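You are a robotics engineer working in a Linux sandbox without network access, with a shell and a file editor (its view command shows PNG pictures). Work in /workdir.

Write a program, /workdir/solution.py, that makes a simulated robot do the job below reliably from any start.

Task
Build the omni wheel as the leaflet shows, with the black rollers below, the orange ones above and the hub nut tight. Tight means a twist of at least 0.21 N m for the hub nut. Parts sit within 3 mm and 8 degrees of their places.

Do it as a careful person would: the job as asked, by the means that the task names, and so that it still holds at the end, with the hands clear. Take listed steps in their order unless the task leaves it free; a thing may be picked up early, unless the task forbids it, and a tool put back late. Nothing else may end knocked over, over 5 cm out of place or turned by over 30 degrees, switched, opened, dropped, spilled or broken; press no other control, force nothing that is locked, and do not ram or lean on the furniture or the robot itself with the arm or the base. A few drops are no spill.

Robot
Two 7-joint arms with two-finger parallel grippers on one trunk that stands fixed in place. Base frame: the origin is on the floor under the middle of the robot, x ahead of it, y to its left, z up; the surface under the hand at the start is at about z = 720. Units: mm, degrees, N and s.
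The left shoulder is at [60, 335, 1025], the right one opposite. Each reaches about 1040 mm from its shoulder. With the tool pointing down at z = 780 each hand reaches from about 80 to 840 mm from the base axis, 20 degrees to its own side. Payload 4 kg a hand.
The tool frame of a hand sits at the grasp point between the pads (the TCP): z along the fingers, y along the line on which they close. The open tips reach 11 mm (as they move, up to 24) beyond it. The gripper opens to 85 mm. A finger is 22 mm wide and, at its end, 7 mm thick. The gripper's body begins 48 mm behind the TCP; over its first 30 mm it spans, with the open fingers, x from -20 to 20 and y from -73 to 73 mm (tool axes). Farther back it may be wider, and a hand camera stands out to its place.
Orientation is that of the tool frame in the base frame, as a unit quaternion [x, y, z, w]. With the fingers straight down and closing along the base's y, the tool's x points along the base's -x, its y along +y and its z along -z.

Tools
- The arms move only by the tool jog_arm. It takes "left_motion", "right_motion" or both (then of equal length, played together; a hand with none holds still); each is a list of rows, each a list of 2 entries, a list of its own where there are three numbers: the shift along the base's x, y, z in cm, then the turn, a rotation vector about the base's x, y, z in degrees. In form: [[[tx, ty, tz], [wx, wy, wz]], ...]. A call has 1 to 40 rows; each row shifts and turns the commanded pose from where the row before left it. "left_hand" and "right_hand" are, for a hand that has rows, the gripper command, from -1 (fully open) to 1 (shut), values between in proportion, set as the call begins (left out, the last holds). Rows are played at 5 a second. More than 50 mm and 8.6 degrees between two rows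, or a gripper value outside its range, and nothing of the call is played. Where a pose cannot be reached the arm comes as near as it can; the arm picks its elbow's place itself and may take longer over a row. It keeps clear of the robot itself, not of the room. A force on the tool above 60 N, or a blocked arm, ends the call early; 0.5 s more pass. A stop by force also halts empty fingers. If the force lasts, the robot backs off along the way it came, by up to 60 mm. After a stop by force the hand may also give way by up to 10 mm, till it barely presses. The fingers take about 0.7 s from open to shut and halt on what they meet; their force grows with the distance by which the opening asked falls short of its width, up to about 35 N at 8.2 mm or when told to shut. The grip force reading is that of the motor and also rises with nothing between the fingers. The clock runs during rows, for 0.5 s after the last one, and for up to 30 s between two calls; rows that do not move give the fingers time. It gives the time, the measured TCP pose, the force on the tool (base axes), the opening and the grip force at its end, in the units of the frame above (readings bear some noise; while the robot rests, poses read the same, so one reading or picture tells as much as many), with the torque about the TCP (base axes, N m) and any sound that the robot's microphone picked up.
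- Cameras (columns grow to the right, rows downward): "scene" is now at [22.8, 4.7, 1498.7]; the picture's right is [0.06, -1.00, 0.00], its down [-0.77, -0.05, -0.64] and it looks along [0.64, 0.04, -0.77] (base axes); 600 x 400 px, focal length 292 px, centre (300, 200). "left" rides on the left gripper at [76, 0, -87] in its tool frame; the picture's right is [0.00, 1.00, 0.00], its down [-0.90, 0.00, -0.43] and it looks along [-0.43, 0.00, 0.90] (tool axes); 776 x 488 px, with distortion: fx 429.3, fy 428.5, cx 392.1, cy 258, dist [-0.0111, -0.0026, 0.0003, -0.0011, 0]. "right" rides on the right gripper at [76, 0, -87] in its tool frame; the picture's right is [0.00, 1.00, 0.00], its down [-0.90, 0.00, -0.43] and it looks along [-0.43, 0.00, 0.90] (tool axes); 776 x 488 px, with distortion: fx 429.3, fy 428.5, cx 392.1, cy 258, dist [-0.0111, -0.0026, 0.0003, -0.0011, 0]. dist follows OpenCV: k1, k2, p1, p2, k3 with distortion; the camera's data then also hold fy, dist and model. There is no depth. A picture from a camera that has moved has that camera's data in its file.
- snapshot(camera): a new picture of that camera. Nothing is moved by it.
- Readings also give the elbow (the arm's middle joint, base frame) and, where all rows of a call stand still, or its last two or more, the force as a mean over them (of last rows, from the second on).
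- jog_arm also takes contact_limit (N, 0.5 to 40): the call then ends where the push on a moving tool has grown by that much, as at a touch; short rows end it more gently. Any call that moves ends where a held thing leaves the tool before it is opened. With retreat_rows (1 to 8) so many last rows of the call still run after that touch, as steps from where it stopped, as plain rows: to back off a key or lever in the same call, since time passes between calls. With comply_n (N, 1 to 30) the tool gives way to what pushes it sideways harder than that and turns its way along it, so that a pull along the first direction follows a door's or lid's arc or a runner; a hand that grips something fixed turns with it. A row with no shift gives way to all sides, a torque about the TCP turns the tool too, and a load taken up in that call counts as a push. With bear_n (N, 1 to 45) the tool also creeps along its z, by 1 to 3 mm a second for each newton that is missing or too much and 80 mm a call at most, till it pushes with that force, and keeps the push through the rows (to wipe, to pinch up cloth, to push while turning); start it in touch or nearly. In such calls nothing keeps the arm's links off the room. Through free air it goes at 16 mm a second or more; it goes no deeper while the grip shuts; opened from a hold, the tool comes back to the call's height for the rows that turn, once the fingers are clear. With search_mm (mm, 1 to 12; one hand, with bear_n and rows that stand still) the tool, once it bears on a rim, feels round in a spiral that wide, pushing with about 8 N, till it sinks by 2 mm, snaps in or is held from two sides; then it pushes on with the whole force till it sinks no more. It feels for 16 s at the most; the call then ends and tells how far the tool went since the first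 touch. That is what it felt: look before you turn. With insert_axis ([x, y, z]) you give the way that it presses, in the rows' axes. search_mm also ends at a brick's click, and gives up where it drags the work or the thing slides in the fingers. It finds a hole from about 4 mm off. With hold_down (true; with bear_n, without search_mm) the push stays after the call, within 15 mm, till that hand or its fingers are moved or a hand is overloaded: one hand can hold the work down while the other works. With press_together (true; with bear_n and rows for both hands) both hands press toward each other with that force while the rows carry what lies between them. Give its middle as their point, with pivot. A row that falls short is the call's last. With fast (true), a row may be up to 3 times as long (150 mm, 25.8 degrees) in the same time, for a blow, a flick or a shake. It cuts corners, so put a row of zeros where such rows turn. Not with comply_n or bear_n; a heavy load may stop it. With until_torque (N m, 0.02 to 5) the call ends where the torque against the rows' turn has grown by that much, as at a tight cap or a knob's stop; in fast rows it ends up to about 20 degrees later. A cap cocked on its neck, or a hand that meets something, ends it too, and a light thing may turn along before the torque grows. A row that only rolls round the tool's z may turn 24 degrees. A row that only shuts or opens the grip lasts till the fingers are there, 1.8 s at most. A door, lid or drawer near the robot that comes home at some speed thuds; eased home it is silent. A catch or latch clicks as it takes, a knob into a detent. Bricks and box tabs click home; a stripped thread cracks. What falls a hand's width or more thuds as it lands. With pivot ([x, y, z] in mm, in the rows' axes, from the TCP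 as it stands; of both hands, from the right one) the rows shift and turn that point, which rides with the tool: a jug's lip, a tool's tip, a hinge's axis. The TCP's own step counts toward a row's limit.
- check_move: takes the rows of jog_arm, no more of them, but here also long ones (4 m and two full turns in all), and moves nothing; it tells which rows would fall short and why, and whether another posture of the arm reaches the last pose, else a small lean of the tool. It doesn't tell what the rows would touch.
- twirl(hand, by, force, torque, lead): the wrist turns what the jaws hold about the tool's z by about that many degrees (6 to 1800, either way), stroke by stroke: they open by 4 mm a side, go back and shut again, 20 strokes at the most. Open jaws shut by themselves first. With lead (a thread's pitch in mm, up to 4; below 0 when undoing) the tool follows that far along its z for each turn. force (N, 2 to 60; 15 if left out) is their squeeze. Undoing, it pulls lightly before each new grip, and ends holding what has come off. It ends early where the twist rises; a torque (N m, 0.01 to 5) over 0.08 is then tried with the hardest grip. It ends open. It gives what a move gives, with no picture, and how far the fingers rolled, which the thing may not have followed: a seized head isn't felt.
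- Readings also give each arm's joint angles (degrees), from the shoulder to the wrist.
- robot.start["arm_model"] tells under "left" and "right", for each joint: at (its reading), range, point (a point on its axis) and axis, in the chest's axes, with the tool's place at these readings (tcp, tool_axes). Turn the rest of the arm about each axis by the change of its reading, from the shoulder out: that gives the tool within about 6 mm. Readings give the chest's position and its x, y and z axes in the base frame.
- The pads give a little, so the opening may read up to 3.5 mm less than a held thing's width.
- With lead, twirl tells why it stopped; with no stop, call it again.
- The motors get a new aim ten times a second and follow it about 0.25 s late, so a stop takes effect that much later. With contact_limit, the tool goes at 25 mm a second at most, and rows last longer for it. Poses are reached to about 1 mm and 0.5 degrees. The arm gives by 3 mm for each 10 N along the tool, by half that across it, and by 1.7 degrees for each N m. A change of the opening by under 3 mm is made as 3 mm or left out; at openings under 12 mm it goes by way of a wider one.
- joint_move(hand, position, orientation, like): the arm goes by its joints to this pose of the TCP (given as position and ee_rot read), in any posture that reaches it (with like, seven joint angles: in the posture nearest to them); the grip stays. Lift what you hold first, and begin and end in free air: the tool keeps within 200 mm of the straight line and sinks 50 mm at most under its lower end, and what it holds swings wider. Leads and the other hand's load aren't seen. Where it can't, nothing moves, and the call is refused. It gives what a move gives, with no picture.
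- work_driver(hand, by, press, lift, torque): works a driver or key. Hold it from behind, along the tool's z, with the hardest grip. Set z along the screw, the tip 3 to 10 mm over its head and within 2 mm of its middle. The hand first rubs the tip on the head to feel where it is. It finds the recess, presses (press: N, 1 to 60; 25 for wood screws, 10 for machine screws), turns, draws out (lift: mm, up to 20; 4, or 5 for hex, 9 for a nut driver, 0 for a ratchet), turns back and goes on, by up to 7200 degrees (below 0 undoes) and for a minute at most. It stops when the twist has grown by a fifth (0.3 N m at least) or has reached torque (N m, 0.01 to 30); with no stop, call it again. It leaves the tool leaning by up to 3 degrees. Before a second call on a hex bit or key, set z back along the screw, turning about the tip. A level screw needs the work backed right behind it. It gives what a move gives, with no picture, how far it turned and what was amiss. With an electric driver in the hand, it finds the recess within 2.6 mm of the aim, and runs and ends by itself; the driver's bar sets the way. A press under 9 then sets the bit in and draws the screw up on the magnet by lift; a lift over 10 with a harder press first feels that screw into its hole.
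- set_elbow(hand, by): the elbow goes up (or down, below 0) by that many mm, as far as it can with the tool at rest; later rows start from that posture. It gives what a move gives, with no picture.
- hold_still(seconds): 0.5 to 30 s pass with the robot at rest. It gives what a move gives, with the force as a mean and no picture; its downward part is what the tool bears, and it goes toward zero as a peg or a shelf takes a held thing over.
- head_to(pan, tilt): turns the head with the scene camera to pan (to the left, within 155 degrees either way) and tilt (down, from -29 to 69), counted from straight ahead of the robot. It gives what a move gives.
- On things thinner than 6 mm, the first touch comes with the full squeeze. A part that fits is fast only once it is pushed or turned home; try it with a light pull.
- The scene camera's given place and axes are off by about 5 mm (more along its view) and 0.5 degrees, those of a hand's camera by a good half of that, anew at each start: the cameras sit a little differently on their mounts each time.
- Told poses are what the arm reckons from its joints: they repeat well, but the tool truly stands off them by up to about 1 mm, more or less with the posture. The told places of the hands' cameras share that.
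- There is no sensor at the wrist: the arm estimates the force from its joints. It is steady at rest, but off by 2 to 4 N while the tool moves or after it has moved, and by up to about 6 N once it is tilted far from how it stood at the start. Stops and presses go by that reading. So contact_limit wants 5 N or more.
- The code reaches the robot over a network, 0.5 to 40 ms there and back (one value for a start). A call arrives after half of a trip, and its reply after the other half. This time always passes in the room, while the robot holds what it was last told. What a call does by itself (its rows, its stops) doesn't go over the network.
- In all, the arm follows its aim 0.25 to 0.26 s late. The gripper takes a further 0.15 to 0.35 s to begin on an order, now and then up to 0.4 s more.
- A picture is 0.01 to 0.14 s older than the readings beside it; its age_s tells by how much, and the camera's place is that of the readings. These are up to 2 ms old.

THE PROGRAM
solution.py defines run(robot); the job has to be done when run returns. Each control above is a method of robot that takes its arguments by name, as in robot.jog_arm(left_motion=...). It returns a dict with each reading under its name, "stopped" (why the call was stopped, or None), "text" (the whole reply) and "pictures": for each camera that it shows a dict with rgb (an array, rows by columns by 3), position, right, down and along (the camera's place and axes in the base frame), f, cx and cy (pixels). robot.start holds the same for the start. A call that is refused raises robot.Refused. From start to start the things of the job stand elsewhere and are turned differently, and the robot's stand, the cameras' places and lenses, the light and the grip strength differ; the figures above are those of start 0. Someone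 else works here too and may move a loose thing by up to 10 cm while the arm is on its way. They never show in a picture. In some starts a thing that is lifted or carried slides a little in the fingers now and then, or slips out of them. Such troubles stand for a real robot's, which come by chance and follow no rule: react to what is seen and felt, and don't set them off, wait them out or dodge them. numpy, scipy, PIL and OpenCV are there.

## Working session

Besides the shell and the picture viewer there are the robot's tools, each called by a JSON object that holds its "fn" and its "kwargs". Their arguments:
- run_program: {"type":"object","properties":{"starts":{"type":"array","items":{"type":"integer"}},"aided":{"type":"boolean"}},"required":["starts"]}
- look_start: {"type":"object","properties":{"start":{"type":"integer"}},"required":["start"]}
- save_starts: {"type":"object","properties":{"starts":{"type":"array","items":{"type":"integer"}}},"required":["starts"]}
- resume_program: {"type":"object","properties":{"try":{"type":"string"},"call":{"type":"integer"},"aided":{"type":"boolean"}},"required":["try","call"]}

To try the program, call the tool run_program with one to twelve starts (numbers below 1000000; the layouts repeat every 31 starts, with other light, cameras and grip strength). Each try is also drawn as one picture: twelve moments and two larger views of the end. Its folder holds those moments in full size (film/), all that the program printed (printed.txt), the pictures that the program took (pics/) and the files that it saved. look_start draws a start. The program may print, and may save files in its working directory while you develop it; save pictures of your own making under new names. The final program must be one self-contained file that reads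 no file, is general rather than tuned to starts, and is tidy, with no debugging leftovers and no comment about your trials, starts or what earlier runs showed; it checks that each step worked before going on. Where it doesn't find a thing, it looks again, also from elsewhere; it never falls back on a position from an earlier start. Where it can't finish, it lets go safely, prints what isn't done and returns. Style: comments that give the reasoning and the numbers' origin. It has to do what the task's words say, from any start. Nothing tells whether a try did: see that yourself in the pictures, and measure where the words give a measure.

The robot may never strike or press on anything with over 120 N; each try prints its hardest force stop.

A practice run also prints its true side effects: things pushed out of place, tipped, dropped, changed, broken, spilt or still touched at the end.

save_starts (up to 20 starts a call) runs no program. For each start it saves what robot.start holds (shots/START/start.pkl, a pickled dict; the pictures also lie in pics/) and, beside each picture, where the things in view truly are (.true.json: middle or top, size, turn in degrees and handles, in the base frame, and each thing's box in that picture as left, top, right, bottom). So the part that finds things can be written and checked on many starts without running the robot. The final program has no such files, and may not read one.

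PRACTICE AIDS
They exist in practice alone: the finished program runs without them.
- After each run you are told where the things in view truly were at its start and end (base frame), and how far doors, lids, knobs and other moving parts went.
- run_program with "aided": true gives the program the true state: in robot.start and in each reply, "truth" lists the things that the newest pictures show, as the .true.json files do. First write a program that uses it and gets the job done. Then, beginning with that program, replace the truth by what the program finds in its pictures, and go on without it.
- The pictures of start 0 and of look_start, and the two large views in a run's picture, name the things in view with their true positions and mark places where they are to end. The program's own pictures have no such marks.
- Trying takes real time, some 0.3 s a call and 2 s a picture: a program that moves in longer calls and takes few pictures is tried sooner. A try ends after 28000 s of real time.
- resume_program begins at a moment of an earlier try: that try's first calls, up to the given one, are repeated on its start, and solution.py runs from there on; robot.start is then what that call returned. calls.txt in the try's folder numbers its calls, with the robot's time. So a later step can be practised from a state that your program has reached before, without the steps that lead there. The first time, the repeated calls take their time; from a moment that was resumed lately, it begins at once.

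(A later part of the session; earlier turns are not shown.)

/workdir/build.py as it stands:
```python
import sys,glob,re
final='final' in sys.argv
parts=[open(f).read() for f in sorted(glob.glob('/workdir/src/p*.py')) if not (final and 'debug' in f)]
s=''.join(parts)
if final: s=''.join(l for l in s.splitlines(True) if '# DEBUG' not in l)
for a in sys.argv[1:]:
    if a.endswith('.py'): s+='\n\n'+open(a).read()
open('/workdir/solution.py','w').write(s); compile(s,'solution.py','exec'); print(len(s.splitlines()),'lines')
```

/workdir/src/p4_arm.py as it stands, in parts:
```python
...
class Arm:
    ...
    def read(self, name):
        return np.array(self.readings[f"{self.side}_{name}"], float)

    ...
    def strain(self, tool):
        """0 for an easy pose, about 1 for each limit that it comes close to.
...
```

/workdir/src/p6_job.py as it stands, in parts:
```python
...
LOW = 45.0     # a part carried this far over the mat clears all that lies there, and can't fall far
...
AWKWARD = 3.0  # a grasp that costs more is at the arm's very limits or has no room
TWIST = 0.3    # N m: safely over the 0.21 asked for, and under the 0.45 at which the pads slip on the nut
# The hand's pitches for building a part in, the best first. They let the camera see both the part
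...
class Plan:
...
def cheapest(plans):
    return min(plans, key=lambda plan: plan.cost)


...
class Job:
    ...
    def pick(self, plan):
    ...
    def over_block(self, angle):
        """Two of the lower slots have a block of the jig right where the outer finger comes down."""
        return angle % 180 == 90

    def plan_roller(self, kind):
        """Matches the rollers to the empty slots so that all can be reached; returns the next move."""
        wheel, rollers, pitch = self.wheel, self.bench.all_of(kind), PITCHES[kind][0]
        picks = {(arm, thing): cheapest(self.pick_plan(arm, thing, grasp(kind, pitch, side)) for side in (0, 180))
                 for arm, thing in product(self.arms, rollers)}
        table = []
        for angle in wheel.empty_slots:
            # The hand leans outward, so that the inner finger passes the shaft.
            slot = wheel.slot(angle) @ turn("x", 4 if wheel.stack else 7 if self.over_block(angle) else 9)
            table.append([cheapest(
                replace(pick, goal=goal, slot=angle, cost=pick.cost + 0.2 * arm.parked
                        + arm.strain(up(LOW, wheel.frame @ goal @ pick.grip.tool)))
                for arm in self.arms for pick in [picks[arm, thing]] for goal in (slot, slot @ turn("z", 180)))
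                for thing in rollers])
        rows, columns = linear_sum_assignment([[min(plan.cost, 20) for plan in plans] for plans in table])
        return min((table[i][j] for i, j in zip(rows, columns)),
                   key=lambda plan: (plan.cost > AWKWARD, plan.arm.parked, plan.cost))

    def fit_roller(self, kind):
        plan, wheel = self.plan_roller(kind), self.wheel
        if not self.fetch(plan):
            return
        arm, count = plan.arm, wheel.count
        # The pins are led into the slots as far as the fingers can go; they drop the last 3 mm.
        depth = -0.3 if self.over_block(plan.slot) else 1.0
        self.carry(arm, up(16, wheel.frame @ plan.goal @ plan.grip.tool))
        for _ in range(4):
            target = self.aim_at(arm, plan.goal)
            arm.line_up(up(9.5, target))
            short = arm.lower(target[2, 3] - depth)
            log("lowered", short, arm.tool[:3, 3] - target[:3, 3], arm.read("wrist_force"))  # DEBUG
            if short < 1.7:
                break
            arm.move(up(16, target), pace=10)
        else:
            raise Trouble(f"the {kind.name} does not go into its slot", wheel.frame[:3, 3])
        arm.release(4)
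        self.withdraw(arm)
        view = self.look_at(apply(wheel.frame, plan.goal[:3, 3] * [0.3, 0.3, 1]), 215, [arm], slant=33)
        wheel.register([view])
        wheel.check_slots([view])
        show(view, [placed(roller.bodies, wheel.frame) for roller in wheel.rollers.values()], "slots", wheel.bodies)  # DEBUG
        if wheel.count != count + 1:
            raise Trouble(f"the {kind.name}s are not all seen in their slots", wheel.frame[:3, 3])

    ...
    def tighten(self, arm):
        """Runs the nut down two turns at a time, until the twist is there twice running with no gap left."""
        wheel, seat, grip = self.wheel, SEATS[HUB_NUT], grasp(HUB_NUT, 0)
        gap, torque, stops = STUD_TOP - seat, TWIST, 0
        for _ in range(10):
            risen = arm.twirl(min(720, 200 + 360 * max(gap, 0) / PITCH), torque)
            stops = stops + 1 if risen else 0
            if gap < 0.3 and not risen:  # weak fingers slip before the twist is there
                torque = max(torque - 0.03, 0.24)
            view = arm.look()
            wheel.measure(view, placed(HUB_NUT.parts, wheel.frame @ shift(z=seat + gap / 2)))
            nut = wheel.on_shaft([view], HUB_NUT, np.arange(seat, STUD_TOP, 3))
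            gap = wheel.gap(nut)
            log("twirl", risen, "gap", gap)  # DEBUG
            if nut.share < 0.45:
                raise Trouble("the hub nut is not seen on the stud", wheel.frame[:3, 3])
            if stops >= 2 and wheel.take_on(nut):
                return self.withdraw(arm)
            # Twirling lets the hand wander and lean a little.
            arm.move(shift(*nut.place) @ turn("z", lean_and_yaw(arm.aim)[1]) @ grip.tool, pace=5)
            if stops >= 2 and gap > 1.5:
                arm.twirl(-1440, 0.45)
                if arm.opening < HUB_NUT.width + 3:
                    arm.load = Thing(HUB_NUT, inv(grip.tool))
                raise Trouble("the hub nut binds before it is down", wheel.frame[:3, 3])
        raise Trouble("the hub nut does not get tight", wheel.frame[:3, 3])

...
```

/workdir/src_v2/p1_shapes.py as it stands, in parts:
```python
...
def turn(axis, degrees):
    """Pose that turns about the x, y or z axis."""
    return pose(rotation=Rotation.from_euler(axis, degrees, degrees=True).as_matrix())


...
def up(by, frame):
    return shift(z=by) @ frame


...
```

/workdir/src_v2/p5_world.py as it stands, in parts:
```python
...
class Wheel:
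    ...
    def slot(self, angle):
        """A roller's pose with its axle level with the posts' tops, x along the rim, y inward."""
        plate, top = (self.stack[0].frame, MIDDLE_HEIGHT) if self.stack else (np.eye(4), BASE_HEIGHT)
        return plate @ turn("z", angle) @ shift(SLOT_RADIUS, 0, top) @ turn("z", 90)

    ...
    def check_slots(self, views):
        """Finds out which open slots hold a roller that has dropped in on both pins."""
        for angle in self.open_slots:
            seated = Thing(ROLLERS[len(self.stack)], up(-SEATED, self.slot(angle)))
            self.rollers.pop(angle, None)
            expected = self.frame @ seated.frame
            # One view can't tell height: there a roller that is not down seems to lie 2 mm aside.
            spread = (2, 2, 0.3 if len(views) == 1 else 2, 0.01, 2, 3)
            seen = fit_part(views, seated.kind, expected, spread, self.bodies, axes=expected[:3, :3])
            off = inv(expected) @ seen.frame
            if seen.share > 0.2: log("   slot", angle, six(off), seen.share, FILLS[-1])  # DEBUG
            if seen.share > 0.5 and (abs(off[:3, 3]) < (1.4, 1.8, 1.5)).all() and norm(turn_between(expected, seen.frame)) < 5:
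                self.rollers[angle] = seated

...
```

```bash
cd /workdir && grep -A22 "^\[9[0-9]\] pick\|^\[8[0-9]\] pick" runs/019_start0/log.txt | grep -v ' slot ' | tail -22| cut -c1-130; sed -n 96,120p runs/019_start0/trace.txt | cut -c1-140; ls runs/019_start0/v1[01]*jpg runs/019_start0/v09*jpg
```

```text
[88] pick black roller left 1.27 [638.14 235.64 749.72  -0.     0.01  -0.01] 150
[90] seen [636.69 234.25 749.73   0.    -0.02  -0.36] 0.73
[93] gripped 19.5 [ 0.23 -0.22  1.27  0.03  0.22  0.24]
[93] carry [2.86 1.85 1.85]
[95] held [ 1.26  0.28  4.   -0.01 -1.94 -0.04] 0.65
[95] wheel [642.35 -10.14 740.62   0.    -0.16  -0.2 ] 0.81
[105] lowered 8.34 [ 0.28 -0.31  7.34] [0.1 0.2 0.5]
[107] held [ 0.1   0.02  0.25 -0.   -1.22 -0.07] 0.62
[107] wheel [642.46 -10.28 740.85   0.07  -0.17  -0.11] 0.81
[111] lowered 2.03 [ 0.34 -0.11  1.03] [-0.9  1.6  5.4]
[113] held [-0.08 -0.01 -0.42 -0.   -0.77 -0.26] 0.68
[113] wheel [642.17 -10.25 740.78   0.05  -0.15  -0.14] 0.83
[115] lowered -0.39 [ 0.32  0.04 -1.39] [0.4 0.4 0.9]
[119] wheel [642.88 -10.73 740.73  -0.13  -0.28  -0.33] 0.75
[119] pick middle plate left 0.13 [748.34 170.16 739.97   0.02  -0.24  -0.11] None
[121] seen [747.47 170.   740.94  -0.07  -0.17  -0.21] 0.78
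[124] gripped 28.1 [ 0.48  0.47  0.11 -0.01  0.13 -0.09]
96 l jog_arm 5 {} t 214.7 [609.2  16.  778.8] F [ 0.8  0.5 -0.1] M [-0.2   0.37  0.04] o 17.9 ff 34.9 J [-10  77 -66  66  37  58  85] model 
97 l jog_arm 2 {} t 215.6 [609.1  16.  778.7] F [0.9 0.5 0.1] M [-0.19  0.37  0.04] o 17.9 ff 35.1 J [-10  77 -66  66  37  58  85] model [ 6
98 l jog_arm 2 {} t 216.6 [608.1  15.5 779.5] F [0.8 0.9 0.2] M [-0.31  0.43 -0.17] o 17.9 ff 35.0 J [-10  78 -66  66  37  58  86] model [ 6
99 l jog_arm 2 {} t 217.5 [608.2  15.6 779.5] F [0.7 0.9 0.2] M [-0.31  0.4  -0.17] o 17.9 ff 34.9 J [-10  78 -66  66  37  58  86] model [ 6
100 l jog_arm 2 {} t 218.4 [608.2  15.6 779.5] F [0.8 1.  0.2] M [-0.31  0.43 -0.18] o 17.9 ff 35.2 J [-10  78 -66  66  37  58  86] model [ 
101 l jog_arm 2 {} t 219.4 [608.2  15.6 779.5] F [0.7 1.  0.2] M [-0.31  0.41 -0.16] o 17.9 ff 35.0 J [-10  78 -66  66  37  58  86] model [ 
102 l jog_arm 2 {} t 220.3 [608.3  16.6 778.3] F [0.4 0.6 0.3] M [-0.06  0.35 -0.02] o 17.9 ff 34.8 J [-10  77 -66  66  37  58  85] model [ 
103 l jog_arm 2 {} t 221.2 [608.3  16.6 778.4] F [0.3 0.6 0.3] M [-0.06  0.35 -0.01] o 17.9 ff 34.9 J [-10  77 -66  66  37  58  85] model [ 
104 l jog_arm 2 {} t 222.2 [608.1  15.7 779. ] F [ 0.9  0.1 -0.1] M [ 0.03  0.45 -0.06] o 17.9 ff 34.7 J [-10  78 -66  66  37  58  86] model
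105 l jog_arm 9 {'contact_limit': 7} t 223.9 [608.5  15.8 777.1] F [0.1 0.2 0.5] M [0.07 0.09 0.09] o 17.9 ff 34.8 J [-10  78 -66  66  37  5
106 l jog_arm 4 {} t 225.2 [608.5  15.4 786.4] F [-0.1  0.8 -1.3] M [-0.06  0.17  0.01] o 17.9 ff 34.6 J [-10  77 -66  66  36  58  86] model
107 l snapshot  {'camera': 'left'} t None [608.5  15.4 786.4] F [-0.1  0.8 -1.3] M [-0.06  0.17  0.01] o 17.9 ff 34.6 J [-10  77 -66  66  36
108 l jog_arm 5 {} t 227.2 [608.5  15.6 780.1] F [0.1 1.3 0. ] M [-0.27  0.2  -0.06] o 17.9 ff 35.2 J [-10  77 -65  66  37  58  85] model [ 
109 l jog_arm 2 {} t 228.1 [608.5  15.6 780. ] F [ 0.1  1.2 -0.1] M [-0.27  0.2  -0.05] o 17.9 ff 34.6 J [-10  77 -65  66  37  58  85] model
110 l jog_arm 2 {} t 229.0 [608.4  15.6 778.8] F [-0.1  1.5  0. ] M [-0.27  0.21  0.08] o 17.9 ff 35.0 J [-10  77 -65  66  37  58  85] model
111 l jog_arm 9 {'contact_limit': 7} t 231.4 [608.5  15.6 770.9] F [-0.9  1.6  5.4] M [0.   0.41 0.05] o 17.9 ff 34.7 J [-10  77 -65  67  37
112 l jog_arm 5 {} t 232.9 [607.9  15.9 785.1] F [ 0.5 -1.  -3. ] M [-0.02  0.31 -0.2 ] o 17.9 ff 35.2 J [-10  76 -65  67  37  58  85] model
113 l snapshot  {'camera': 'left'} t None [607.9  15.9 785.1] F [ 0.5 -1.  -3. ] M [-0.02  0.31 -0.2 ] o 17.9 ff 35.2 J [-10  76 -65  67  37
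114 l jog_arm 4 {} t 234.6 [607.7  15.7 779.5] F [ 1.   0.6 -1.4] M [ 0.03  0.47 -0.18] o 17.9 ff 35.0 J [ -9  76 -64  68  37  57  84] model
115 l jog_arm 9 {'contact_limit': 7} t 236.9 [608.   15.6 768.9] F [0.4 0.4 0.9] M [-0.04  0.37 -0.17] o 17.9 ff 35.0 J [ -9  77 -64  68  38
116 l jog_arm 1 {'left_hand': 0.4541176470588235} t 238.2 [608.   15.7 769. ] F [0.8 0.5 0.4] M [-0.02  0.42 -0.2 ] o 23.7 ff 0.1 J [ -9  77
117 l jog_arm 8 {} t 240.4 [607.7  15.6 854.8] F [-1.   0.3  0. ] M [-0.03 -0.06  0.04] o 23.7 ff 0.1 J [-10  70 -68  66  35  63  82] model 
118 l jog_arm 13 {'left_hand': -1.0} t 244.5 [626.5  -5.9 875.3] F [ 1.3  1.2 -0.3] M [-0.18  0.15 -0.08] o 84.8 ff 0.0 J [ 15  64 -54  50  
119 l snapshot  {'camera': 'left'} t None [626.5  -5.9 875.3] F [ 1.3  1.2 -0.3] M [-0.18  0.15 -0.08] o 84.8 ff 0.0 J [ 15  64 -54  50  52 
120 l jog_arm 13 {'left_hand': 0.12235294117647066} t 249.0 [747.6 170.5 808.4] F [ 1.2 -0.1 -0.2] M [ 0.01  0.35 -0.12] o 37.7 ff 0.1 J [  
runs/019_start0/v090_pick.jpg
runs/019_start0/v095_hover.jpg
runs/019_start0/v107_hover.jpg
runs/019_start0/v113_hover.jpg
runs/019_start0/v119_slots.jpg
```

```bash
cd /workdir && python3 - <<'E'
p='src/p6_job.py'; s=open(p).read()
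old=s[s.index('        table = []\n'):s.index('        rows, columns = linear_sum')]
new='''
        def plan(pick, angle, side):
            # The hand leans outward, so that the inner finger passes the shaft; over a block it
            # leans less and holds the roller higher up, so that the outer finger can come low enough.
            lean, higher = (4, 0) if wheel.stack else (7, 1.3) if self.over_block(angle) else (9, 0)
            goal = wheel.slot(angle) @ turn("x", lean) @ turn("z", side)
            grip = replace(pick.grip, tool=up(higher, pick.grip.tool))
            cost = pick.cost + 0.2 * pick.arm.parked + pick.arm.strain(up(LOW, wheel.frame @ goal @ grip.tool))
            return Plan(cost, pick.arm, pick.thing, grip, goal, angle)

        table = [[cheapest(plan(picks[arm, thing], angle, side) for arm in self.arms for side in (0, 180))
                  for thing in rollers] for angle in wheel.empty_slots]
'''
s=s.replace(old,new)
s=s.replace("depth = -0.3 if self.over_block(plan.slot) else 1.0","depth = 0.2 if self.over_block(plan.slot) else 1.0")
s=s.replace("TWIST = 0.3    #","TWIST = 0.35   #")
s=s.replace("torque = max(torque - 0.03, 0.24)","torque = max(torque - 0.04, 0.26)")
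open(p,'w').write(s)
p='src/p5_world.py'; s=open(p).read()
s=s.replace("if seen.share > 0.5 and (abs","if seen.share > 0.45 and (abs")
open(p,'w').write(s)
E
python3 build.py
```

```text
1820 lines
```

{"fn": "run_program", "kwargs": {"starts": [8,9,10,11,12,13,14,15,16,17,18,19]}}

```text
start 8: the program ran to its end; ended at 808 s after 300 calls; force stops 0; side effects: none; picture: runs/020_start8/film.png
truly, at the start (base frame, mm): black roller middle [565.0, 115.0, 750.0], turned -90.0 degrees; black roller middle [565.0, 175.0, 750.0], turned -90.0 degrees; black roller middle [565.0, 235.0, 750.0], turned -90.0 degrees; black roller middle [637.0, 115.0, 750.0], turned -90.0 degrees; black roller middle [637.0, 175.0, 750.0], turned -90.0 degrees; black roller middle [637.0, 235.0, 750.0], turned -90.0 degrees; orange roller middle [565.0, -135.0, 750.0], turned -90.0 degrees; orange roller middle [565.0, -195.0, 750.0], turned -90.0 degrees; orange roller middle [565.0, -255.0, 750.0], turned -90.0 degrees; orange roller middle [637.0, -135.0, 750.0], turned -90.0 degrees; orange roller middle [637.0, -195.0, 750.0], turned -90.0 degrees; orange roller middle [637.0, -255.0, 750.0], turned -90.0 degrees; middle plate middle [747.0, 170.0, 752.0], turned -90.0 degrees; cover plate middle [747.0, -190.0, 748.0], turned -90.0 degrees; thrust collar middle [762.0, 38.0, 744.0], turned -90.0 degrees; hub nut middle [762.0, -58.0, 747.0], turned -90.0 degrees
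truly, at the end (base frame, mm): black roller middle [607.0, 9.0, 751.0], turned -30.0 degrees; black roller middle [641.0, 30.0, 751.0], turned -89.0 degrees; black roller middle [676.0, 11.0, 751.0], turned -149.0 degrees; orange roller middle [621.0, 25.0, 776.0], turned -59.0 degrees; orange roller middle [602.0, -11.0, 776.0], turned -179.0 degrees; orange roller middle [623.0, -45.0, 776.0], turned -119.0 degrees; orange roller middle [682.0, -9.0, 776.0], turned -179.0 degrees; orange roller middle [663.0, -44.0, 776.0], turned -59.0 degrees; orange roller middle [662.0, 25.0, 776.0], turned -119.0 degrees; middle plate middle [642.0, -10.0, 767.0], turned -89.0 degrees; cover plate middle [642.0, -10.0, 788.0], turned -89.0 degrees; thrust collar middle [642.0, -10.0, 800.0], turned -89.0 degrees; hub nut middle [642.0, -10.0, 812.0], turned -56.0 degrees
The wheel is built and its hub nut is tight.

start 9: the program ran to its end; ended at 169 s after 81 calls; force stops 0; side effects: none; picture: runs/020_start9/film.png
truly, at the start (base frame, mm): black roller middle [565.0, 215.0, 750.0], turned -90.0 degrees; black roller middle [565.0, 275.0, 750.0], turned -90.0 degrees; black roller middle [565.0, 335.0, 750.0], turned -90.0 degrees; black roller middle [637.0, 215.0, 750.0], turned -90.0 degrees; black roller middle [637.0, 275.0, 750.0], turned -90.0 degrees; black roller middle [637.0, 335.0, 750.0], turned -90.0 degrees; orange roller middle [565.0, -35.0, 750.0], turned -90.0 degrees; orange roller middle [565.0, -95.0, 750.0], turned -90.0 degrees; orange roller middle [565.0, -155.0, 750.0], turned -90.0 degrees; orange roller middle [637.0, -35.0, 750.0], turned -90.0 degrees; orange roller middle [637.0, -95.0, 750.0], turned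 -90.0 degrees; orange roller middle [637.0, -155.0, 750.0], turned -90.0 degrees; middle plate middle [747.0, 270.0, 752.0], turned -90.0 degrees; cover plate middle [747.0, -90.0, 748.0], turned -90.0 degrees; thrust collar middle [762.0, 138.0, 744.0], turned -90.0 degrees; hub nut middle [762.0, 42.0, 747.0], turned -90.0 degrees
truly, at the end (base frame, mm): black roller middle [565.0, 215.0, 750.0], turned -90.0 degrees; black roller middle [565.0, 275.0, 750.0], turned -90.0 degrees; black roller middle [565.0, 335.0, 750.0], turned -90.0 degrees; black roller middle [637.0, 215.0, 750.0], turned -90.0 degrees; black roller middle [637.0, 275.0, 750.0], turned -90.0 degrees; black roller middle [637.0, 335.0, 750.0], turned -90.0 degrees; orange roller middle [565.0, -35.0, 750.0], turned -90.0 degrees; orange roller middle [565.0, -95.0, 750.0], turned -90.0 degrees; orange roller middle [565.0, -155.0, 750.0], turned -90.0 degrees; orange roller middle [637.0, -35.0, 750.0], turned -90.0 degrees; orange roller middle [637.0, -95.0, 750.0], turned -90.0 degrees; orange roller middle [637.0, -155.0, 750.0], turned -90.0 degrees; middle plate middle [747.0, 270.0, 752.0], turned -90.0 degrees; cover plate middle [747.0, -90.0, 748.0], turned -90.0 degrees; thrust collar middle [762.0, 138.0, 744.0], turned -90.0 degrees; hub nut middle [762.0, 42.0, 747.0], turned -90.0 degrees
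Trying again: the left arm does not reach [ 639.  283. 1009.] (too far).
Trying again: the left arm does not reach [ 601.  219. 1009.] (too far).
Trying again: the left arm does not reach [ 679.  292. 1009.] (too far).
Trying again: the left arm does not reach [ 639.  155. 1009.] (too far).
Trying again: the left arm does not reach [ 674.  220. 1020.] (too far).
Trying again: the left arm does not reach [ 612.  178. 1009.] (too far).
Trying again: the left arm does not reach [ 613.  259. 1009.] (too far).
Trying again: the left arm does not reach [ 677.  221. 1020.] (too far).
Trying again: the left arm does not reach [ 679.  219. 1020.] (too far).
Trying again: the left arm does not reach [ 674.  219. 1020.] (too far).
Trying again: the left arm does not reach [ 675.  214. 1020.] (too far).
Trying again: the left arm does not reach [ 619.  180. 1011.] (too far).
Trying again: the left arm does not reach [ 643.  279. 1011.] (too far).
Trying again: the left arm does not reach [ 644.  158. 1011.] (too far).
Not done: the kit was not found, so nothing is built.

start 10: the program ran to its end; ended at 858 s after 327 calls; force stops 0; side effects: none; picture: runs/020_start10/film.png
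truly, at the start (base frame, mm): black roller middle [565.0, 65.0, 750.0], turned -90.0 degrees; black roller middle [565.0, 125.0, 750.0], turned -90.0 degrees; black roller middle [565.0, 185.0, 750.0], turned -90.0 degrees; black roller middle [637.0, 65.0, 750.0], turned -90.0 degrees; black roller middle [637.0, 125.0, 750.0], turned -90.0 degrees; black roller middle [637.0, 185.0, 750.0], turned -90.0 degrees; orange roller middle [565.0, -185.0, 750.0], turned -90.0 degrees; orange roller middle [565.0, -245.0, 750.0], turned -90.0 degrees; orange roller middle [565.0, -305.0, 750.0], turned -90.0 degrees; orange roller middle [637.0, -185.0, 750.0], turned -90.0 degrees; orange roller middle [637.0, -245.0, 750.0], turned -90.0 degrees; orange roller middle [637.0, -305.0, 750.0], turned -90.0 degrees; middle plate middle [747.0, 120.0, 752.0], turned -90.0 degrees; cover plate middle [747.0, -240.0, 748.0], turned -90.0 degrees; thrust collar middle [762.0, -12.0, 744.0], turned -90.0 degrees; hub nut middle [762.0, -108.0, 747.0], turned -90.0 degrees
truly, at the end (base frame, mm): black roller middle [676.0, -39.0, 751.0], turned -149.0 degrees; black roller middle [641.0, -20.0, 751.0], turned -90.0 degrees; black roller middle [607.0, -40.0, 751.0], turned -30.0 degrees; orange roller middle [621.0, -25.0, 776.0], turned -60.0 degrees; orange roller middle [601.0, -60.0, 776.0], turned -179.0 degrees; orange roller middle [661.0, -25.0, 776.0], turned 60.0 degrees; orange roller middle [681.0, -59.0, 776.0], turned -179.0 degrees; orange roller middle [622.0, -95.0, 776.0], turned -120.0 degrees; orange roller middle [662.0, -94.0, 776.0], turned -59.0 degrees; middle plate middle [642.0, -60.0, 767.0], turned -90.0 degrees; cover plate middle [642.0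, -60.0, 788.0], turned -90.0 degrees; thrust collar middle [642.0, -60.0, 800.0], turned -90.0 degrees; hub nut middle [642.0, -60.0, 812.0], turned -116.0 degrees
The wheel is built and its hub nut is tight.

start 11: the program ran to its end; ended at 936 s after 355 calls; force stops 0; side effects: none; picture: runs/020_start11/film.png
truly, at the start (base frame, mm): black roller middle [515.0, 65.0, 750.0], turned -90.0 degrees; black roller middle [515.0, 125.0, 750.0], turned -90.0 degrees; black roller middle [515.0, 185.0, 750.0], turned -90.0 degrees; black roller middle [587.0, 65.0, 750.0], turned -90.0 degrees; black roller middle [587.0, 125.0, 750.0], turned -90.0 degrees; black roller middle [587.0, 185.0, 750.0], turned -90.0 degrees; orange roller middle [515.0, -185.0, 750.0], turned -90.0 degrees; orange roller middle [515.0, -245.0, 750.0], turned -90.0 degrees; orange roller middle [515.0, -305.0, 750.0], turned -90.0 degrees; orange roller middle [587.0, -185.0, 750.0], turned -90.0 degrees; orange roller middle [587.0, -245.0, 750.0], turned -90.0 degrees; orange roller middle [587.0, -305.0, 750.0], turned -90.0 degrees; middle plate middle [697.0, 120.0, 752.0], turned -90.0 degrees; cover plate middle [697.0, -240.0, 748.0], turned -90.0 degrees; thrust collar middle [712.0, -12.0, 744.0], turned -90.0 degrees; hub nut middle [712.0, -108.0, 747.0], turned -90.0 degrees
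truly, at the end (base frame, mm): black roller middle [557.0, -40.0, 751.0], turned 150.0 degrees; black roller middle [592.0, -20.0, 751.0], turned -90.0 degrees; black roller middle [626.0, -40.0, 751.0], turned -150.0 degrees; orange roller middle [551.0, -59.0, 776.0], turned -180.0 degrees; orange roller middle [612.0, -94.0, 776.0], turned -60.0 degrees; orange roller middle [611.0, -25.0, 776.0], turned 60.0 degrees; orange roller middle [572.0, -25.0, 776.0], turned -60.0 degrees; orange roller middle [631.0, -59.0, 776.0], turned 180.0 degrees; orange roller middle [571.0, -94.0, 776.0], turned -120.0 degrees; middle plate middle [592.0, -59.0, 767.0], turned -90.0 degrees; cover plate middle [592.0, -59.0, 788.0], turned -90.0 degrees; thrust collar middle [592.0, -60.0, 800.0], turned -91.0 degrees; hub nut middle [592.0, -60.0, 812.0], turned -111.0 degrees
The wheel is built and its hub nut is tight.

start 12: the program ran to its end; ended at 847 s after 314 calls; force stops 0; side effects: none; picture: runs/020_start12/film.png
truly, at the start (base frame, mm): black roller middle [565.0, 65.0, 750.0], turned -90.0 degrees; black roller middle [565.0, 125.0, 750.0], turned -90.0 degrees; black roller middle [565.0, 185.0, 750.0], turned -90.0 degrees; black roller middle [637.0, 65.0, 750.0], turned -90.0 degrees; black roller middle [637.0, 125.0, 750.0], turned -90.0 degrees; black roller middle [637.0, 185.0, 750.0], turned -90.0 degrees; orange roller middle [565.0, -185.0, 750.0], turned -90.0 degrees; orange roller middle [565.0, -245.0, 750.0], turned -90.0 degrees; orange roller middle [565.0, -305.0, 750.0], turned -90.0 degrees; orange roller middle [637.0, -185.0, 750.0], turned -90.0 degrees; orange roller middle [637.0, -245.0,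 750.0], turned -90.0 degrees; orange roller middle [637.0, -305.0, 750.0], turned -90.0 degrees; middle plate middle [747.0, 120.0, 752.0], turned -90.0 degrees; cover plate middle [747.0, -240.0, 748.0], turned -90.0 degrees; thrust collar middle [762.0, -12.0, 744.0], turned -90.0 degrees; hub nut middle [762.0, -108.0, 747.0], turned -90.0 degrees
truly, at the end (base frame, mm): black roller middle [677.0, -40.0, 751.0], turned -150.0 degrees; black roller middle [642.0, -20.0, 751.0], turned -91.0 degrees; black roller middle [608.0, -40.0, 751.0], turned -31.0 degrees; orange roller middle [602.0, -61.0, 776.0], turned -180.0 degrees; orange roller middle [682.0, -59.0, 776.0], turned -179.0 degrees; orange roller middle [663.0, -94.0, 776.0], turned 121.0 degrees; orange roller middle [622.0, -26.0, 776.0], turned -59.0 degrees; orange roller middle [661.0, -25.0, 776.0], turned -119.0 degrees; orange roller middle [623.0, -95.0, 776.0], turned 61.0 degrees; middle plate middle [642.0, -60.0, 767.0], turned -89.0 degrees; cover plate middle [642.0, -60.0, 788.0], turned -88.0 degrees; thrust collar middle [642.0, -60.0, 800.0], turned -88.0 degrees; hub nut middle [642.0, -60.0, 812.0], turned -112.0 degrees
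The wheel is built and its hub nut is tight.

start 13: the program ran to its end; ended at 824 s after 310 calls; force stops 0; side effects: none; picture: runs/020_start13/film.png
truly, at the start (base frame, mm): black roller middle [565.0, 115.0, 750.0], turned -90.0 degrees; black roller middle [565.0, 175.0, 750.0], turned -90.0 degrees; black roller middle [565.0, 235.0, 750.0], turned -90.0 degrees; black roller middle [637.0, 115.0, 750.0], turned -90.0 degrees; black roller middle [637.0, 175.0, 750.0], turned -90.0 degrees; black roller middle [637.0, 235.0, 750.0], turned -90.0 degrees; orange roller middle [565.0, -135.0, 750.0], turned -90.0 degrees; orange roller middle [565.0, -195.0, 750.0], turned -90.0 degrees; orange roller middle [565.0, -255.0, 750.0], turned -90.0 degrees; orange roller middle [637.0, -135.0, 750.0], turned -90.0 degrees; orange roller middle [637.0, -195.0, 750.0], turned -90.0 degrees; orange roller middle [637.0, -255.0, 750.0], turned -90.0 degrees; middle plate middle [747.0, 170.0, 752.0], turned -90.0 degrees; cover plate middle [747.0, -190.0, 748.0], turned -90.0 degrees; thrust collar middle [762.0, 38.0, 744.0], turned -90.0 degrees; hub nut middle [762.0, -58.0, 747.0], turned -90.0 degrees
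truly, at the end (base frame, mm): black roller middle [607.0, 10.0, 751.0], turned 151.0 degrees; black roller middle [642.0, 30.0, 751.0], turned -89.0 degrees; black roller middle [676.0, 10.0, 751.0], turned -149.0 degrees; orange roller middle [622.0, 24.0, 776.0], turned -60.0 degrees; orange roller middle [681.0, -10.0, 776.0], turned -180.0 degrees; orange roller middle [623.0, -45.0, 776.0], turned -120.0 degrees; orange roller middle [662.0, -45.0, 776.0], turned -60.0 degrees; orange roller middle [602.0, -10.0, 776.0], turned -179.0 degrees; orange roller middle [662.0, 24.0, 776.0], turned -120.0 degrees; middle plate middle [642.0, -10.0, 767.0], turned -90.0 degrees; cover plate middle [642.0, -10.0, 788.0], turned -90.0 degrees; thrust collar middle [642.0, -10.0, 800.0], turned -90.0 degrees; hub nut middle [642.0, -10.0, 812.0], turned -52.0 degrees
The wheel is built and its hub nut is tight.

start 14: the program ran to its end; ended at 878 s after 356 calls; force stops 0; side effects: none; picture: runs/020_start14/film.png
truly, at the start (base frame, mm): black roller middle [565.0, 215.0, 750.0], turned -90.0 degrees; black roller middle [565.0, 275.0, 750.0], turned -90.0 degrees; black roller middle [565.0, 335.0, 750.0], turned -90.0 degrees; black roller middle [637.0, 215.0, 750.0], turned -90.0 degrees; black roller middle [637.0, 275.0, 750.0], turned -90.0 degrees; black roller middle [637.0, 335.0, 750.0], turned -90.0 degrees; orange roller middle [565.0, -35.0, 750.0], turned -90.0 degrees; orange roller middle [565.0, -95.0, 750.0], turned -90.0 degrees; orange roller middle [565.0, -155.0, 750.0], turned -90.0 degrees; orange roller middle [637.0, -35.0, 750.0], turned -90.0 degrees; orange roller middle [637.0, -95.0, 750.0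], turned -90.0 degrees; orange roller middle [637.0, -155.0, 750.0], turned -90.0 degrees; middle plate middle [747.0, 270.0, 752.0], turned -90.0 degrees; cover plate middle [747.0, -90.0, 748.0], turned -90.0 degrees; thrust collar middle [762.0, 138.0, 744.0], turned -90.0 degrees; hub nut middle [762.0, 42.0, 747.0], turned -90.0 degrees
truly, at the end (base frame, mm): black roller middle [677.0, 71.0, 751.0], turned -29.0 degrees; black roller middle [676.0, 110.0, 751.0], turned -149.0 degrees; orange roller middle [622.0, 56.0, 776.0], turned -120.0 degrees; orange roller middle [622.0, 124.0, 776.0], turned -60.0 degrees; orange roller middle [602.0, 90.0, 776.0], turned -180.0 degrees; orange roller middle [662.0, 56.0, 776.0], turned -60.0 degrees; orange roller middle [682.0, 90.0, 776.0], turned -180.0 degrees; orange roller middle [662.0, 125.0, 776.0], turned -120.0 degrees; middle plate middle [642.0, 90.0, 767.0], turned -90.0 degrees; cover plate middle [642.0, 90.0, 788.0], turned -90.0 degrees; thrust collar middle [642.0, 90.0, 800.0], turned -89.0 degrees; hub nut middle [642.0, 90.0, 812.0], turned -56.0 degrees
Trying again: the right arm does not reach [ 330. -500.  940.] (stopped in row 22 (right hand): the arm was blocked (upper arm on something outside); the commanded pose is now the measured one).
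The wheel is built and its hub nut is tight.

start 15: the program ran to its end; ended at 1034 s after 367 calls; force stops 0; side effects: none; picture: runs/020_start15/film.png
truly, at the start (base frame, mm): black roller middle [515.0, 15.0, 750.0], turned -90.0 degrees; black roller middle [515.0, 75.0, 750.0], turned -90.0 degrees; black roller middle [515.0, 135.0, 750.0], turned -90.0 degrees; black roller middle [587.0, 15.0, 750.0], turned -90.0 degrees; black roller middle [587.0, 75.0, 750.0], turned -90.0 degrees; black roller middle [587.0, 135.0, 750.0], turned -90.0 degrees; orange roller middle [515.0, -235.0, 750.0], turned -90.0 degrees; orange roller middle [515.0, -295.0, 750.0], turned -90.0 degrees; orange roller middle [515.0, -355.0, 750.0], turned -90.0 degrees; orange roller middle [587.0, -235.0, 750.0], turned -90.0 degrees; orange roller middle [587.0, -295.0, 750.0], turned -90.0 degrees; orange roller middle [587.0, -355.0, 750.0], turned -90.0 degrees; middle plate middle [697.0, 70.0, 752.0], turned -90.0 degrees; cover plate middle [697.0, -290.0, 748.0], turned -90.0 degrees; thrust collar middle [712.0, -62.0, 744.0], turned -90.0 degrees; hub nut middle [712.0, -158.0, 747.0], turned -90.0 degrees
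truly, at the end (base frame, mm): black roller middle [557.0, -90.0, 751.0], turned 150.0 degrees; black roller middle [626.0, -89.0, 751.0], turned -149.0 degrees; black roller middle [592.0, -69.0, 751.0], turned -89.0 degrees; orange roller middle [632.0, -109.0, 776.0], turned -179.0 degrees; orange roller middle [552.0, -111.0, 776.0], turned -179.0 degrees; orange roller middle [572.0, -145.0, 776.0], turned 61.0 degrees; orange roller middle [571.0, -75.0, 776.0], turned -59.0 degrees; orange roller middle [611.0, -75.0, 776.0], turned -119.0 degrees; orange roller middle [612.0, -144.0, 776.0], turned -59.0 degrees; middle plate middle [592.0, -110.0, 767.0], turned -89.0 degrees; cover plate middle [592.0, -110.0, 788.0], turned -89.0 degrees; thrust collar middle [592.0, -110.0, 800.0], turned -89.0 degrees; hub nut middle [592.0, -110.0, 812.0], turned -111.0 degrees
Trying again: the black roller is no longer where it was.
The wheel is built and its hub nut is tight.

start 16: the program ran to its end; ended at 1240 s after 382 calls; force stops 0; side effects: none; picture: runs/020_start16/film.png
truly, at the start (base frame, mm): black roller middle [565.0, 15.0, 750.0], turned -90.0 degrees; black roller middle [565.0, 75.0, 750.0], turned -90.0 degrees; black roller middle [565.0, 135.0, 750.0], turned -90.0 degrees; black roller middle [637.0, 15.0, 750.0], turned -90.0 degrees; black roller middle [637.0, 75.0, 750.0], turned -90.0 degrees; black roller middle [637.0, 135.0, 750.0], turned -90.0 degrees; orange roller middle [565.0, -235.0, 750.0], turned -90.0 degrees; orange roller middle [565.0, -295.0, 750.0], turned -90.0 degrees; orange roller middle [565.0, -355.0, 750.0], turned -90.0 degrees; orange roller middle [637.0, -235.0, 750.0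], turned -90.0 degrees; orange roller middle [637.0, -295.0, 750.0], turned -90.0 degrees; orange roller middle [637.0, -355.0, 750.0], turned -90.0 degrees; middle plate middle [747.0, 70.0, 752.0], turned -90.0 degrees; cover plate middle [747.0, -290.0, 748.0], turned -90.0 degrees; thrust collar middle [762.0, -62.0, 744.0], turned -90.0 degrees; hub nut middle [762.0, -158.0, 747.0], turned -90.0 degrees
truly, at the end (base frame, mm): black roller middle [607.0, -90.0, 751.0], turned 150.0 degrees; black roller middle [607.0, -130.0, 751.0], turned 30.0 degrees; black roller middle [642.0, -70.0, 751.0], turned -90.0 degrees; black roller middle [677.0, -89.0, 751.0], turned -150.0 degrees; black roller middle [642.0, -150.0, 751.0], turned -90.0 degrees; black roller middle [677.0, -129.0, 751.0], turned -30.0 degrees; orange roller middle [622.0, -76.0, 776.0], turned -60.0 degrees; orange roller middle [622.0, -145.0, 776.0], turned 60.0 degrees; orange roller middle [662.0, -75.0, 776.0], turned 60.0 degrees; orange roller middle [682.0, -110.0, 776.0], turned 0.0 degrees; orange roller middle [602.0, -110.0, 776.0], turned 0.0 degrees; orange roller middle [662.0, -144.0, 776.0], turned 120.0 degrees; middle plate middle [642.0, -110.0, 767.0], turned 150.0 degrees; cover plate middle [642.0, -110.0, 788.0], turned -90.0 degrees; thrust collar middle [642.0, -110.0, 800.0], turned -91.0 degrees; hub nut middle [642.0, -110.0, 812.0], turned -119.0 degrees
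Trying again: the black roller slipped out of the fingers.
Trying again: the orange roller slipped out of the fingers.
Trying again: the cover plate does not go down to its seat.
Trying again: the hub nut does not get tight.
The wheel is built and its hub nut is tight.

start 17: the program ran to its end; ended at 860 s after 329 calls; force stops 0; side effects: none; picture: runs/020_start17/film.png
truly, at the start (base frame, mm): black roller middle [565.0, 115.0, 750.0], turned -90.0 degrees; black roller middle [565.0, 175.0, 750.0], turned -90.0 degrees; black roller middle [565.0, 235.0, 750.0], turned -90.0 degrees; black roller middle [637.0, 115.0, 750.0], turned -90.0 degrees; black roller middle [637.0, 175.0, 750.0], turned -90.0 degrees; black roller middle [637.0, 235.0, 750.0], turned -90.0 degrees; orange roller middle [565.0, -135.0, 750.0], turned -90.0 degrees; orange roller middle [565.0, -195.0, 750.0], turned -90.0 degrees; orange roller middle [565.0, -255.0, 750.0], turned -90.0 degrees; orange roller middle [637.0, -135.0, 750.0], turned -90.0 degrees; orange roller middle [637.0, -195.0, 750.0], turned -90.0 degrees; orange roller middle [637.0, -255.0, 750.0], turned -90.0 degrees; middle plate middle [747.0, 170.0, 752.0], turned -90.0 degrees; cover plate middle [747.0, -190.0, 748.0], turned -90.0 degrees; thrust collar middle [762.0, 38.0, 744.0], turned -90.0 degrees; hub nut middle [762.0, -58.0, 747.0], turned -90.0 degrees
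truly, at the end (base frame, mm): black roller middle [643.0, 30.0, 751.0], turned -90.0 degrees; black roller middle [677.0, 10.0, 751.0], turned -150.0 degrees; black roller middle [608.0, 11.0, 751.0], turned 150.0 degrees; orange roller middle [682.0, -10.0, 776.0], turned 179.0 degrees; orange roller middle [622.0, -44.0, 776.0], turned -121.0 degrees; orange roller middle [662.0, -44.0, 776.0], turned -61.0 degrees; orange roller middle [623.0, 25.0, 776.0], turned -61.0 degrees; orange roller middle [603.0, -9.0, 776.0], turned 179.0 degrees; orange roller middle [663.0, 24.0, 776.0], turned -121.0 degrees; middle plate middle [642.0, -10.0, 767.0], turned -91.0 degrees; cover plate middle [642.0, -10.0, 788.0], turned -91.0 degrees; thrust collar middle [642.0, -10.0, 800.0], turned -91.0 degrees; hub nut middle [642.0, -10.0, 812.0], turned -45.0 degrees
Trying again: the black roller slipped out of the fingers.
Trying again: the right arm does not reach [ 330. -500.  939.] (stopped in row 28 (right hand): the arm was blocked (upper arm on something outside); the commanded pose is now the measured one).
The wheel is built and its hub nut is tight.

start 18: the program ran to its end; ended at 826 s after 309 calls; force stops 0; side effects: none; picture: runs/020_start18/film.png
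truly, at the start (base frame, mm): black roller middle [565.0, 215.0, 750.0], turned -90.0 degrees; black roller middle [565.0, 275.0, 750.0], turned -90.0 degrees; black roller middle [565.0, 335.0, 750.0], turned -90.0 degrees; black roller middle [637.0, 215.0, 750.0], turned -90.0 degrees; black roller middle [637.0, 275.0, 750.0], turned -90.0 degrees; black roller middle [637.0, 335.0, 750.0], turned -90.0 degrees; orange roller middle [565.0, -35.0, 750.0], turned -90.0 degrees; orange roller middle [565.0, -95.0, 750.0], turned -90.0 degrees; orange roller middle [565.0, -155.0, 750.0], turned -90.0 degrees; orange roller middle [637.0, -35.0, 750.0], turned -90.0 degrees; orange roller middle [637.0, -95.0, 750.0], turned -90.0 degrees; orange roller middle [637.0, -155.0, 750.0], turned -90.0 degrees; middle plate middle [747.0, 270.0, 752.0], turned -90.0 degrees; cover plate middle [747.0, -90.0, 748.0], turned -90.0 degrees; thrust collar middle [762.0, 138.0, 744.0], turned -90.0 degrees; hub nut middle [762.0, 42.0, 747.0], turned -90.0 degrees
truly, at the end (base frame, mm): black roller middle [607.0, 70.0, 751.0], turned 29.0 degrees; black roller middle [608.0, 111.0, 751.0], turned -31.0 degrees; orange roller middle [622.0, 56.0, 776.0], turned -121.0 degrees; orange roller middle [602.0, 91.0, 776.0], turned 179.0 degrees; orange roller middle [623.0, 125.0, 776.0], turned -61.0 degrees; orange roller middle [661.0, 55.0, 776.0], turned -61.0 degrees; orange roller middle [682.0, 89.0, 776.0], turned 179.0 degrees; orange roller middle [663.0, 124.0, 776.0], turned -122.0 degrees; middle plate middle [642.0, 90.0, 767.0], turned -91.0 degrees; cover plate middle [642.0, 90.0, 788.0], turned -91.0 degrees; thrust collar middle [642.0, 90.0, 800.0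], turned -90.0 degrees; hub nut middle [642.0, 90.0, 812.0], turned -53.0 degrees
The wheel is built and its hub nut is tight.

start 19: the program ran to its end; ended at 848 s after 321 calls; force stops 0; side effects: none; picture: runs/020_start19/film.png
truly, at the start (base frame, mm): black roller middle [565.0, 65.0, 750.0], turned -90.0 degrees; black roller middle [565.0, 125.0, 750.0], turned -90.0 degrees; black roller middle [565.0, 185.0, 750.0], turned -90.0 degrees; black roller middle [637.0, 65.0, 750.0], turned -90.0 degrees; black roller middle [637.0, 125.0, 750.0], turned -90.0 degrees; black roller middle [637.0, 185.0, 750.0], turned -90.0 degrees; orange roller middle [565.0, -185.0, 750.0], turned -90.0 degrees; orange roller middle [565.0, -245.0, 750.0], turned -90.0 degrees; orange roller middle [565.0, -305.0, 750.0], turned -90.0 degrees; orange roller middle [637.0, -185.0, 750.0], turned -90.0 degrees; orange roller middle [637.0, -245.0, 750.0], turned -90.0 degrees; orange roller middle [637.0, -305.0, 750.0], turned -90.0 degrees; middle plate middle [747.0, 120.0, 752.0], turned -90.0 degrees; cover plate middle [747.0, -240.0, 748.0], turned -90.0 degrees; thrust collar middle [762.0, -12.0, 744.0], turned -90.0 degrees; hub nut middle [762.0, -108.0, 747.0], turned -90.0 degrees
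truly, at the end (base frame, mm): black roller middle [676.0, -40.0, 751.0], turned -149.0 degrees; black roller middle [677.0, -80.0, 751.0], turned -29.0 degrees; black roller middle [607.0, -41.0, 751.0], turned -30.0 degrees; black roller middle [642.0, -100.0, 751.0], turned -89.0 degrees; black roller middle [641.0, -21.0, 751.0], turned -89.0 degrees; black roller middle [608.0, -81.0, 751.0], turned 31.0 degrees; orange roller middle [622.0, -27.0, 776.0], turned -60.0 degrees; orange roller middle [682.0, -61.0, 776.0], turned -180.0 degrees; orange roller middle [602.0, -61.0, 776.0], turned -180.0 degrees; orange roller middle [622.0, -96.0, 776.0], turned -120.0 degrees; middle plate middle [642.0, -60.0, 767.0], turned -90.0 degrees; cover plate middle [642.0, -60.0, 788.0], turned -90.0 degrees; thrust collar middle [642.0, -60.0, 800.0], turned -90.0 degrees; hub nut middle [642.0, -60.0, 812.0], turned -113.0 degrees
The wheel is built and its hub nut is tight.
```

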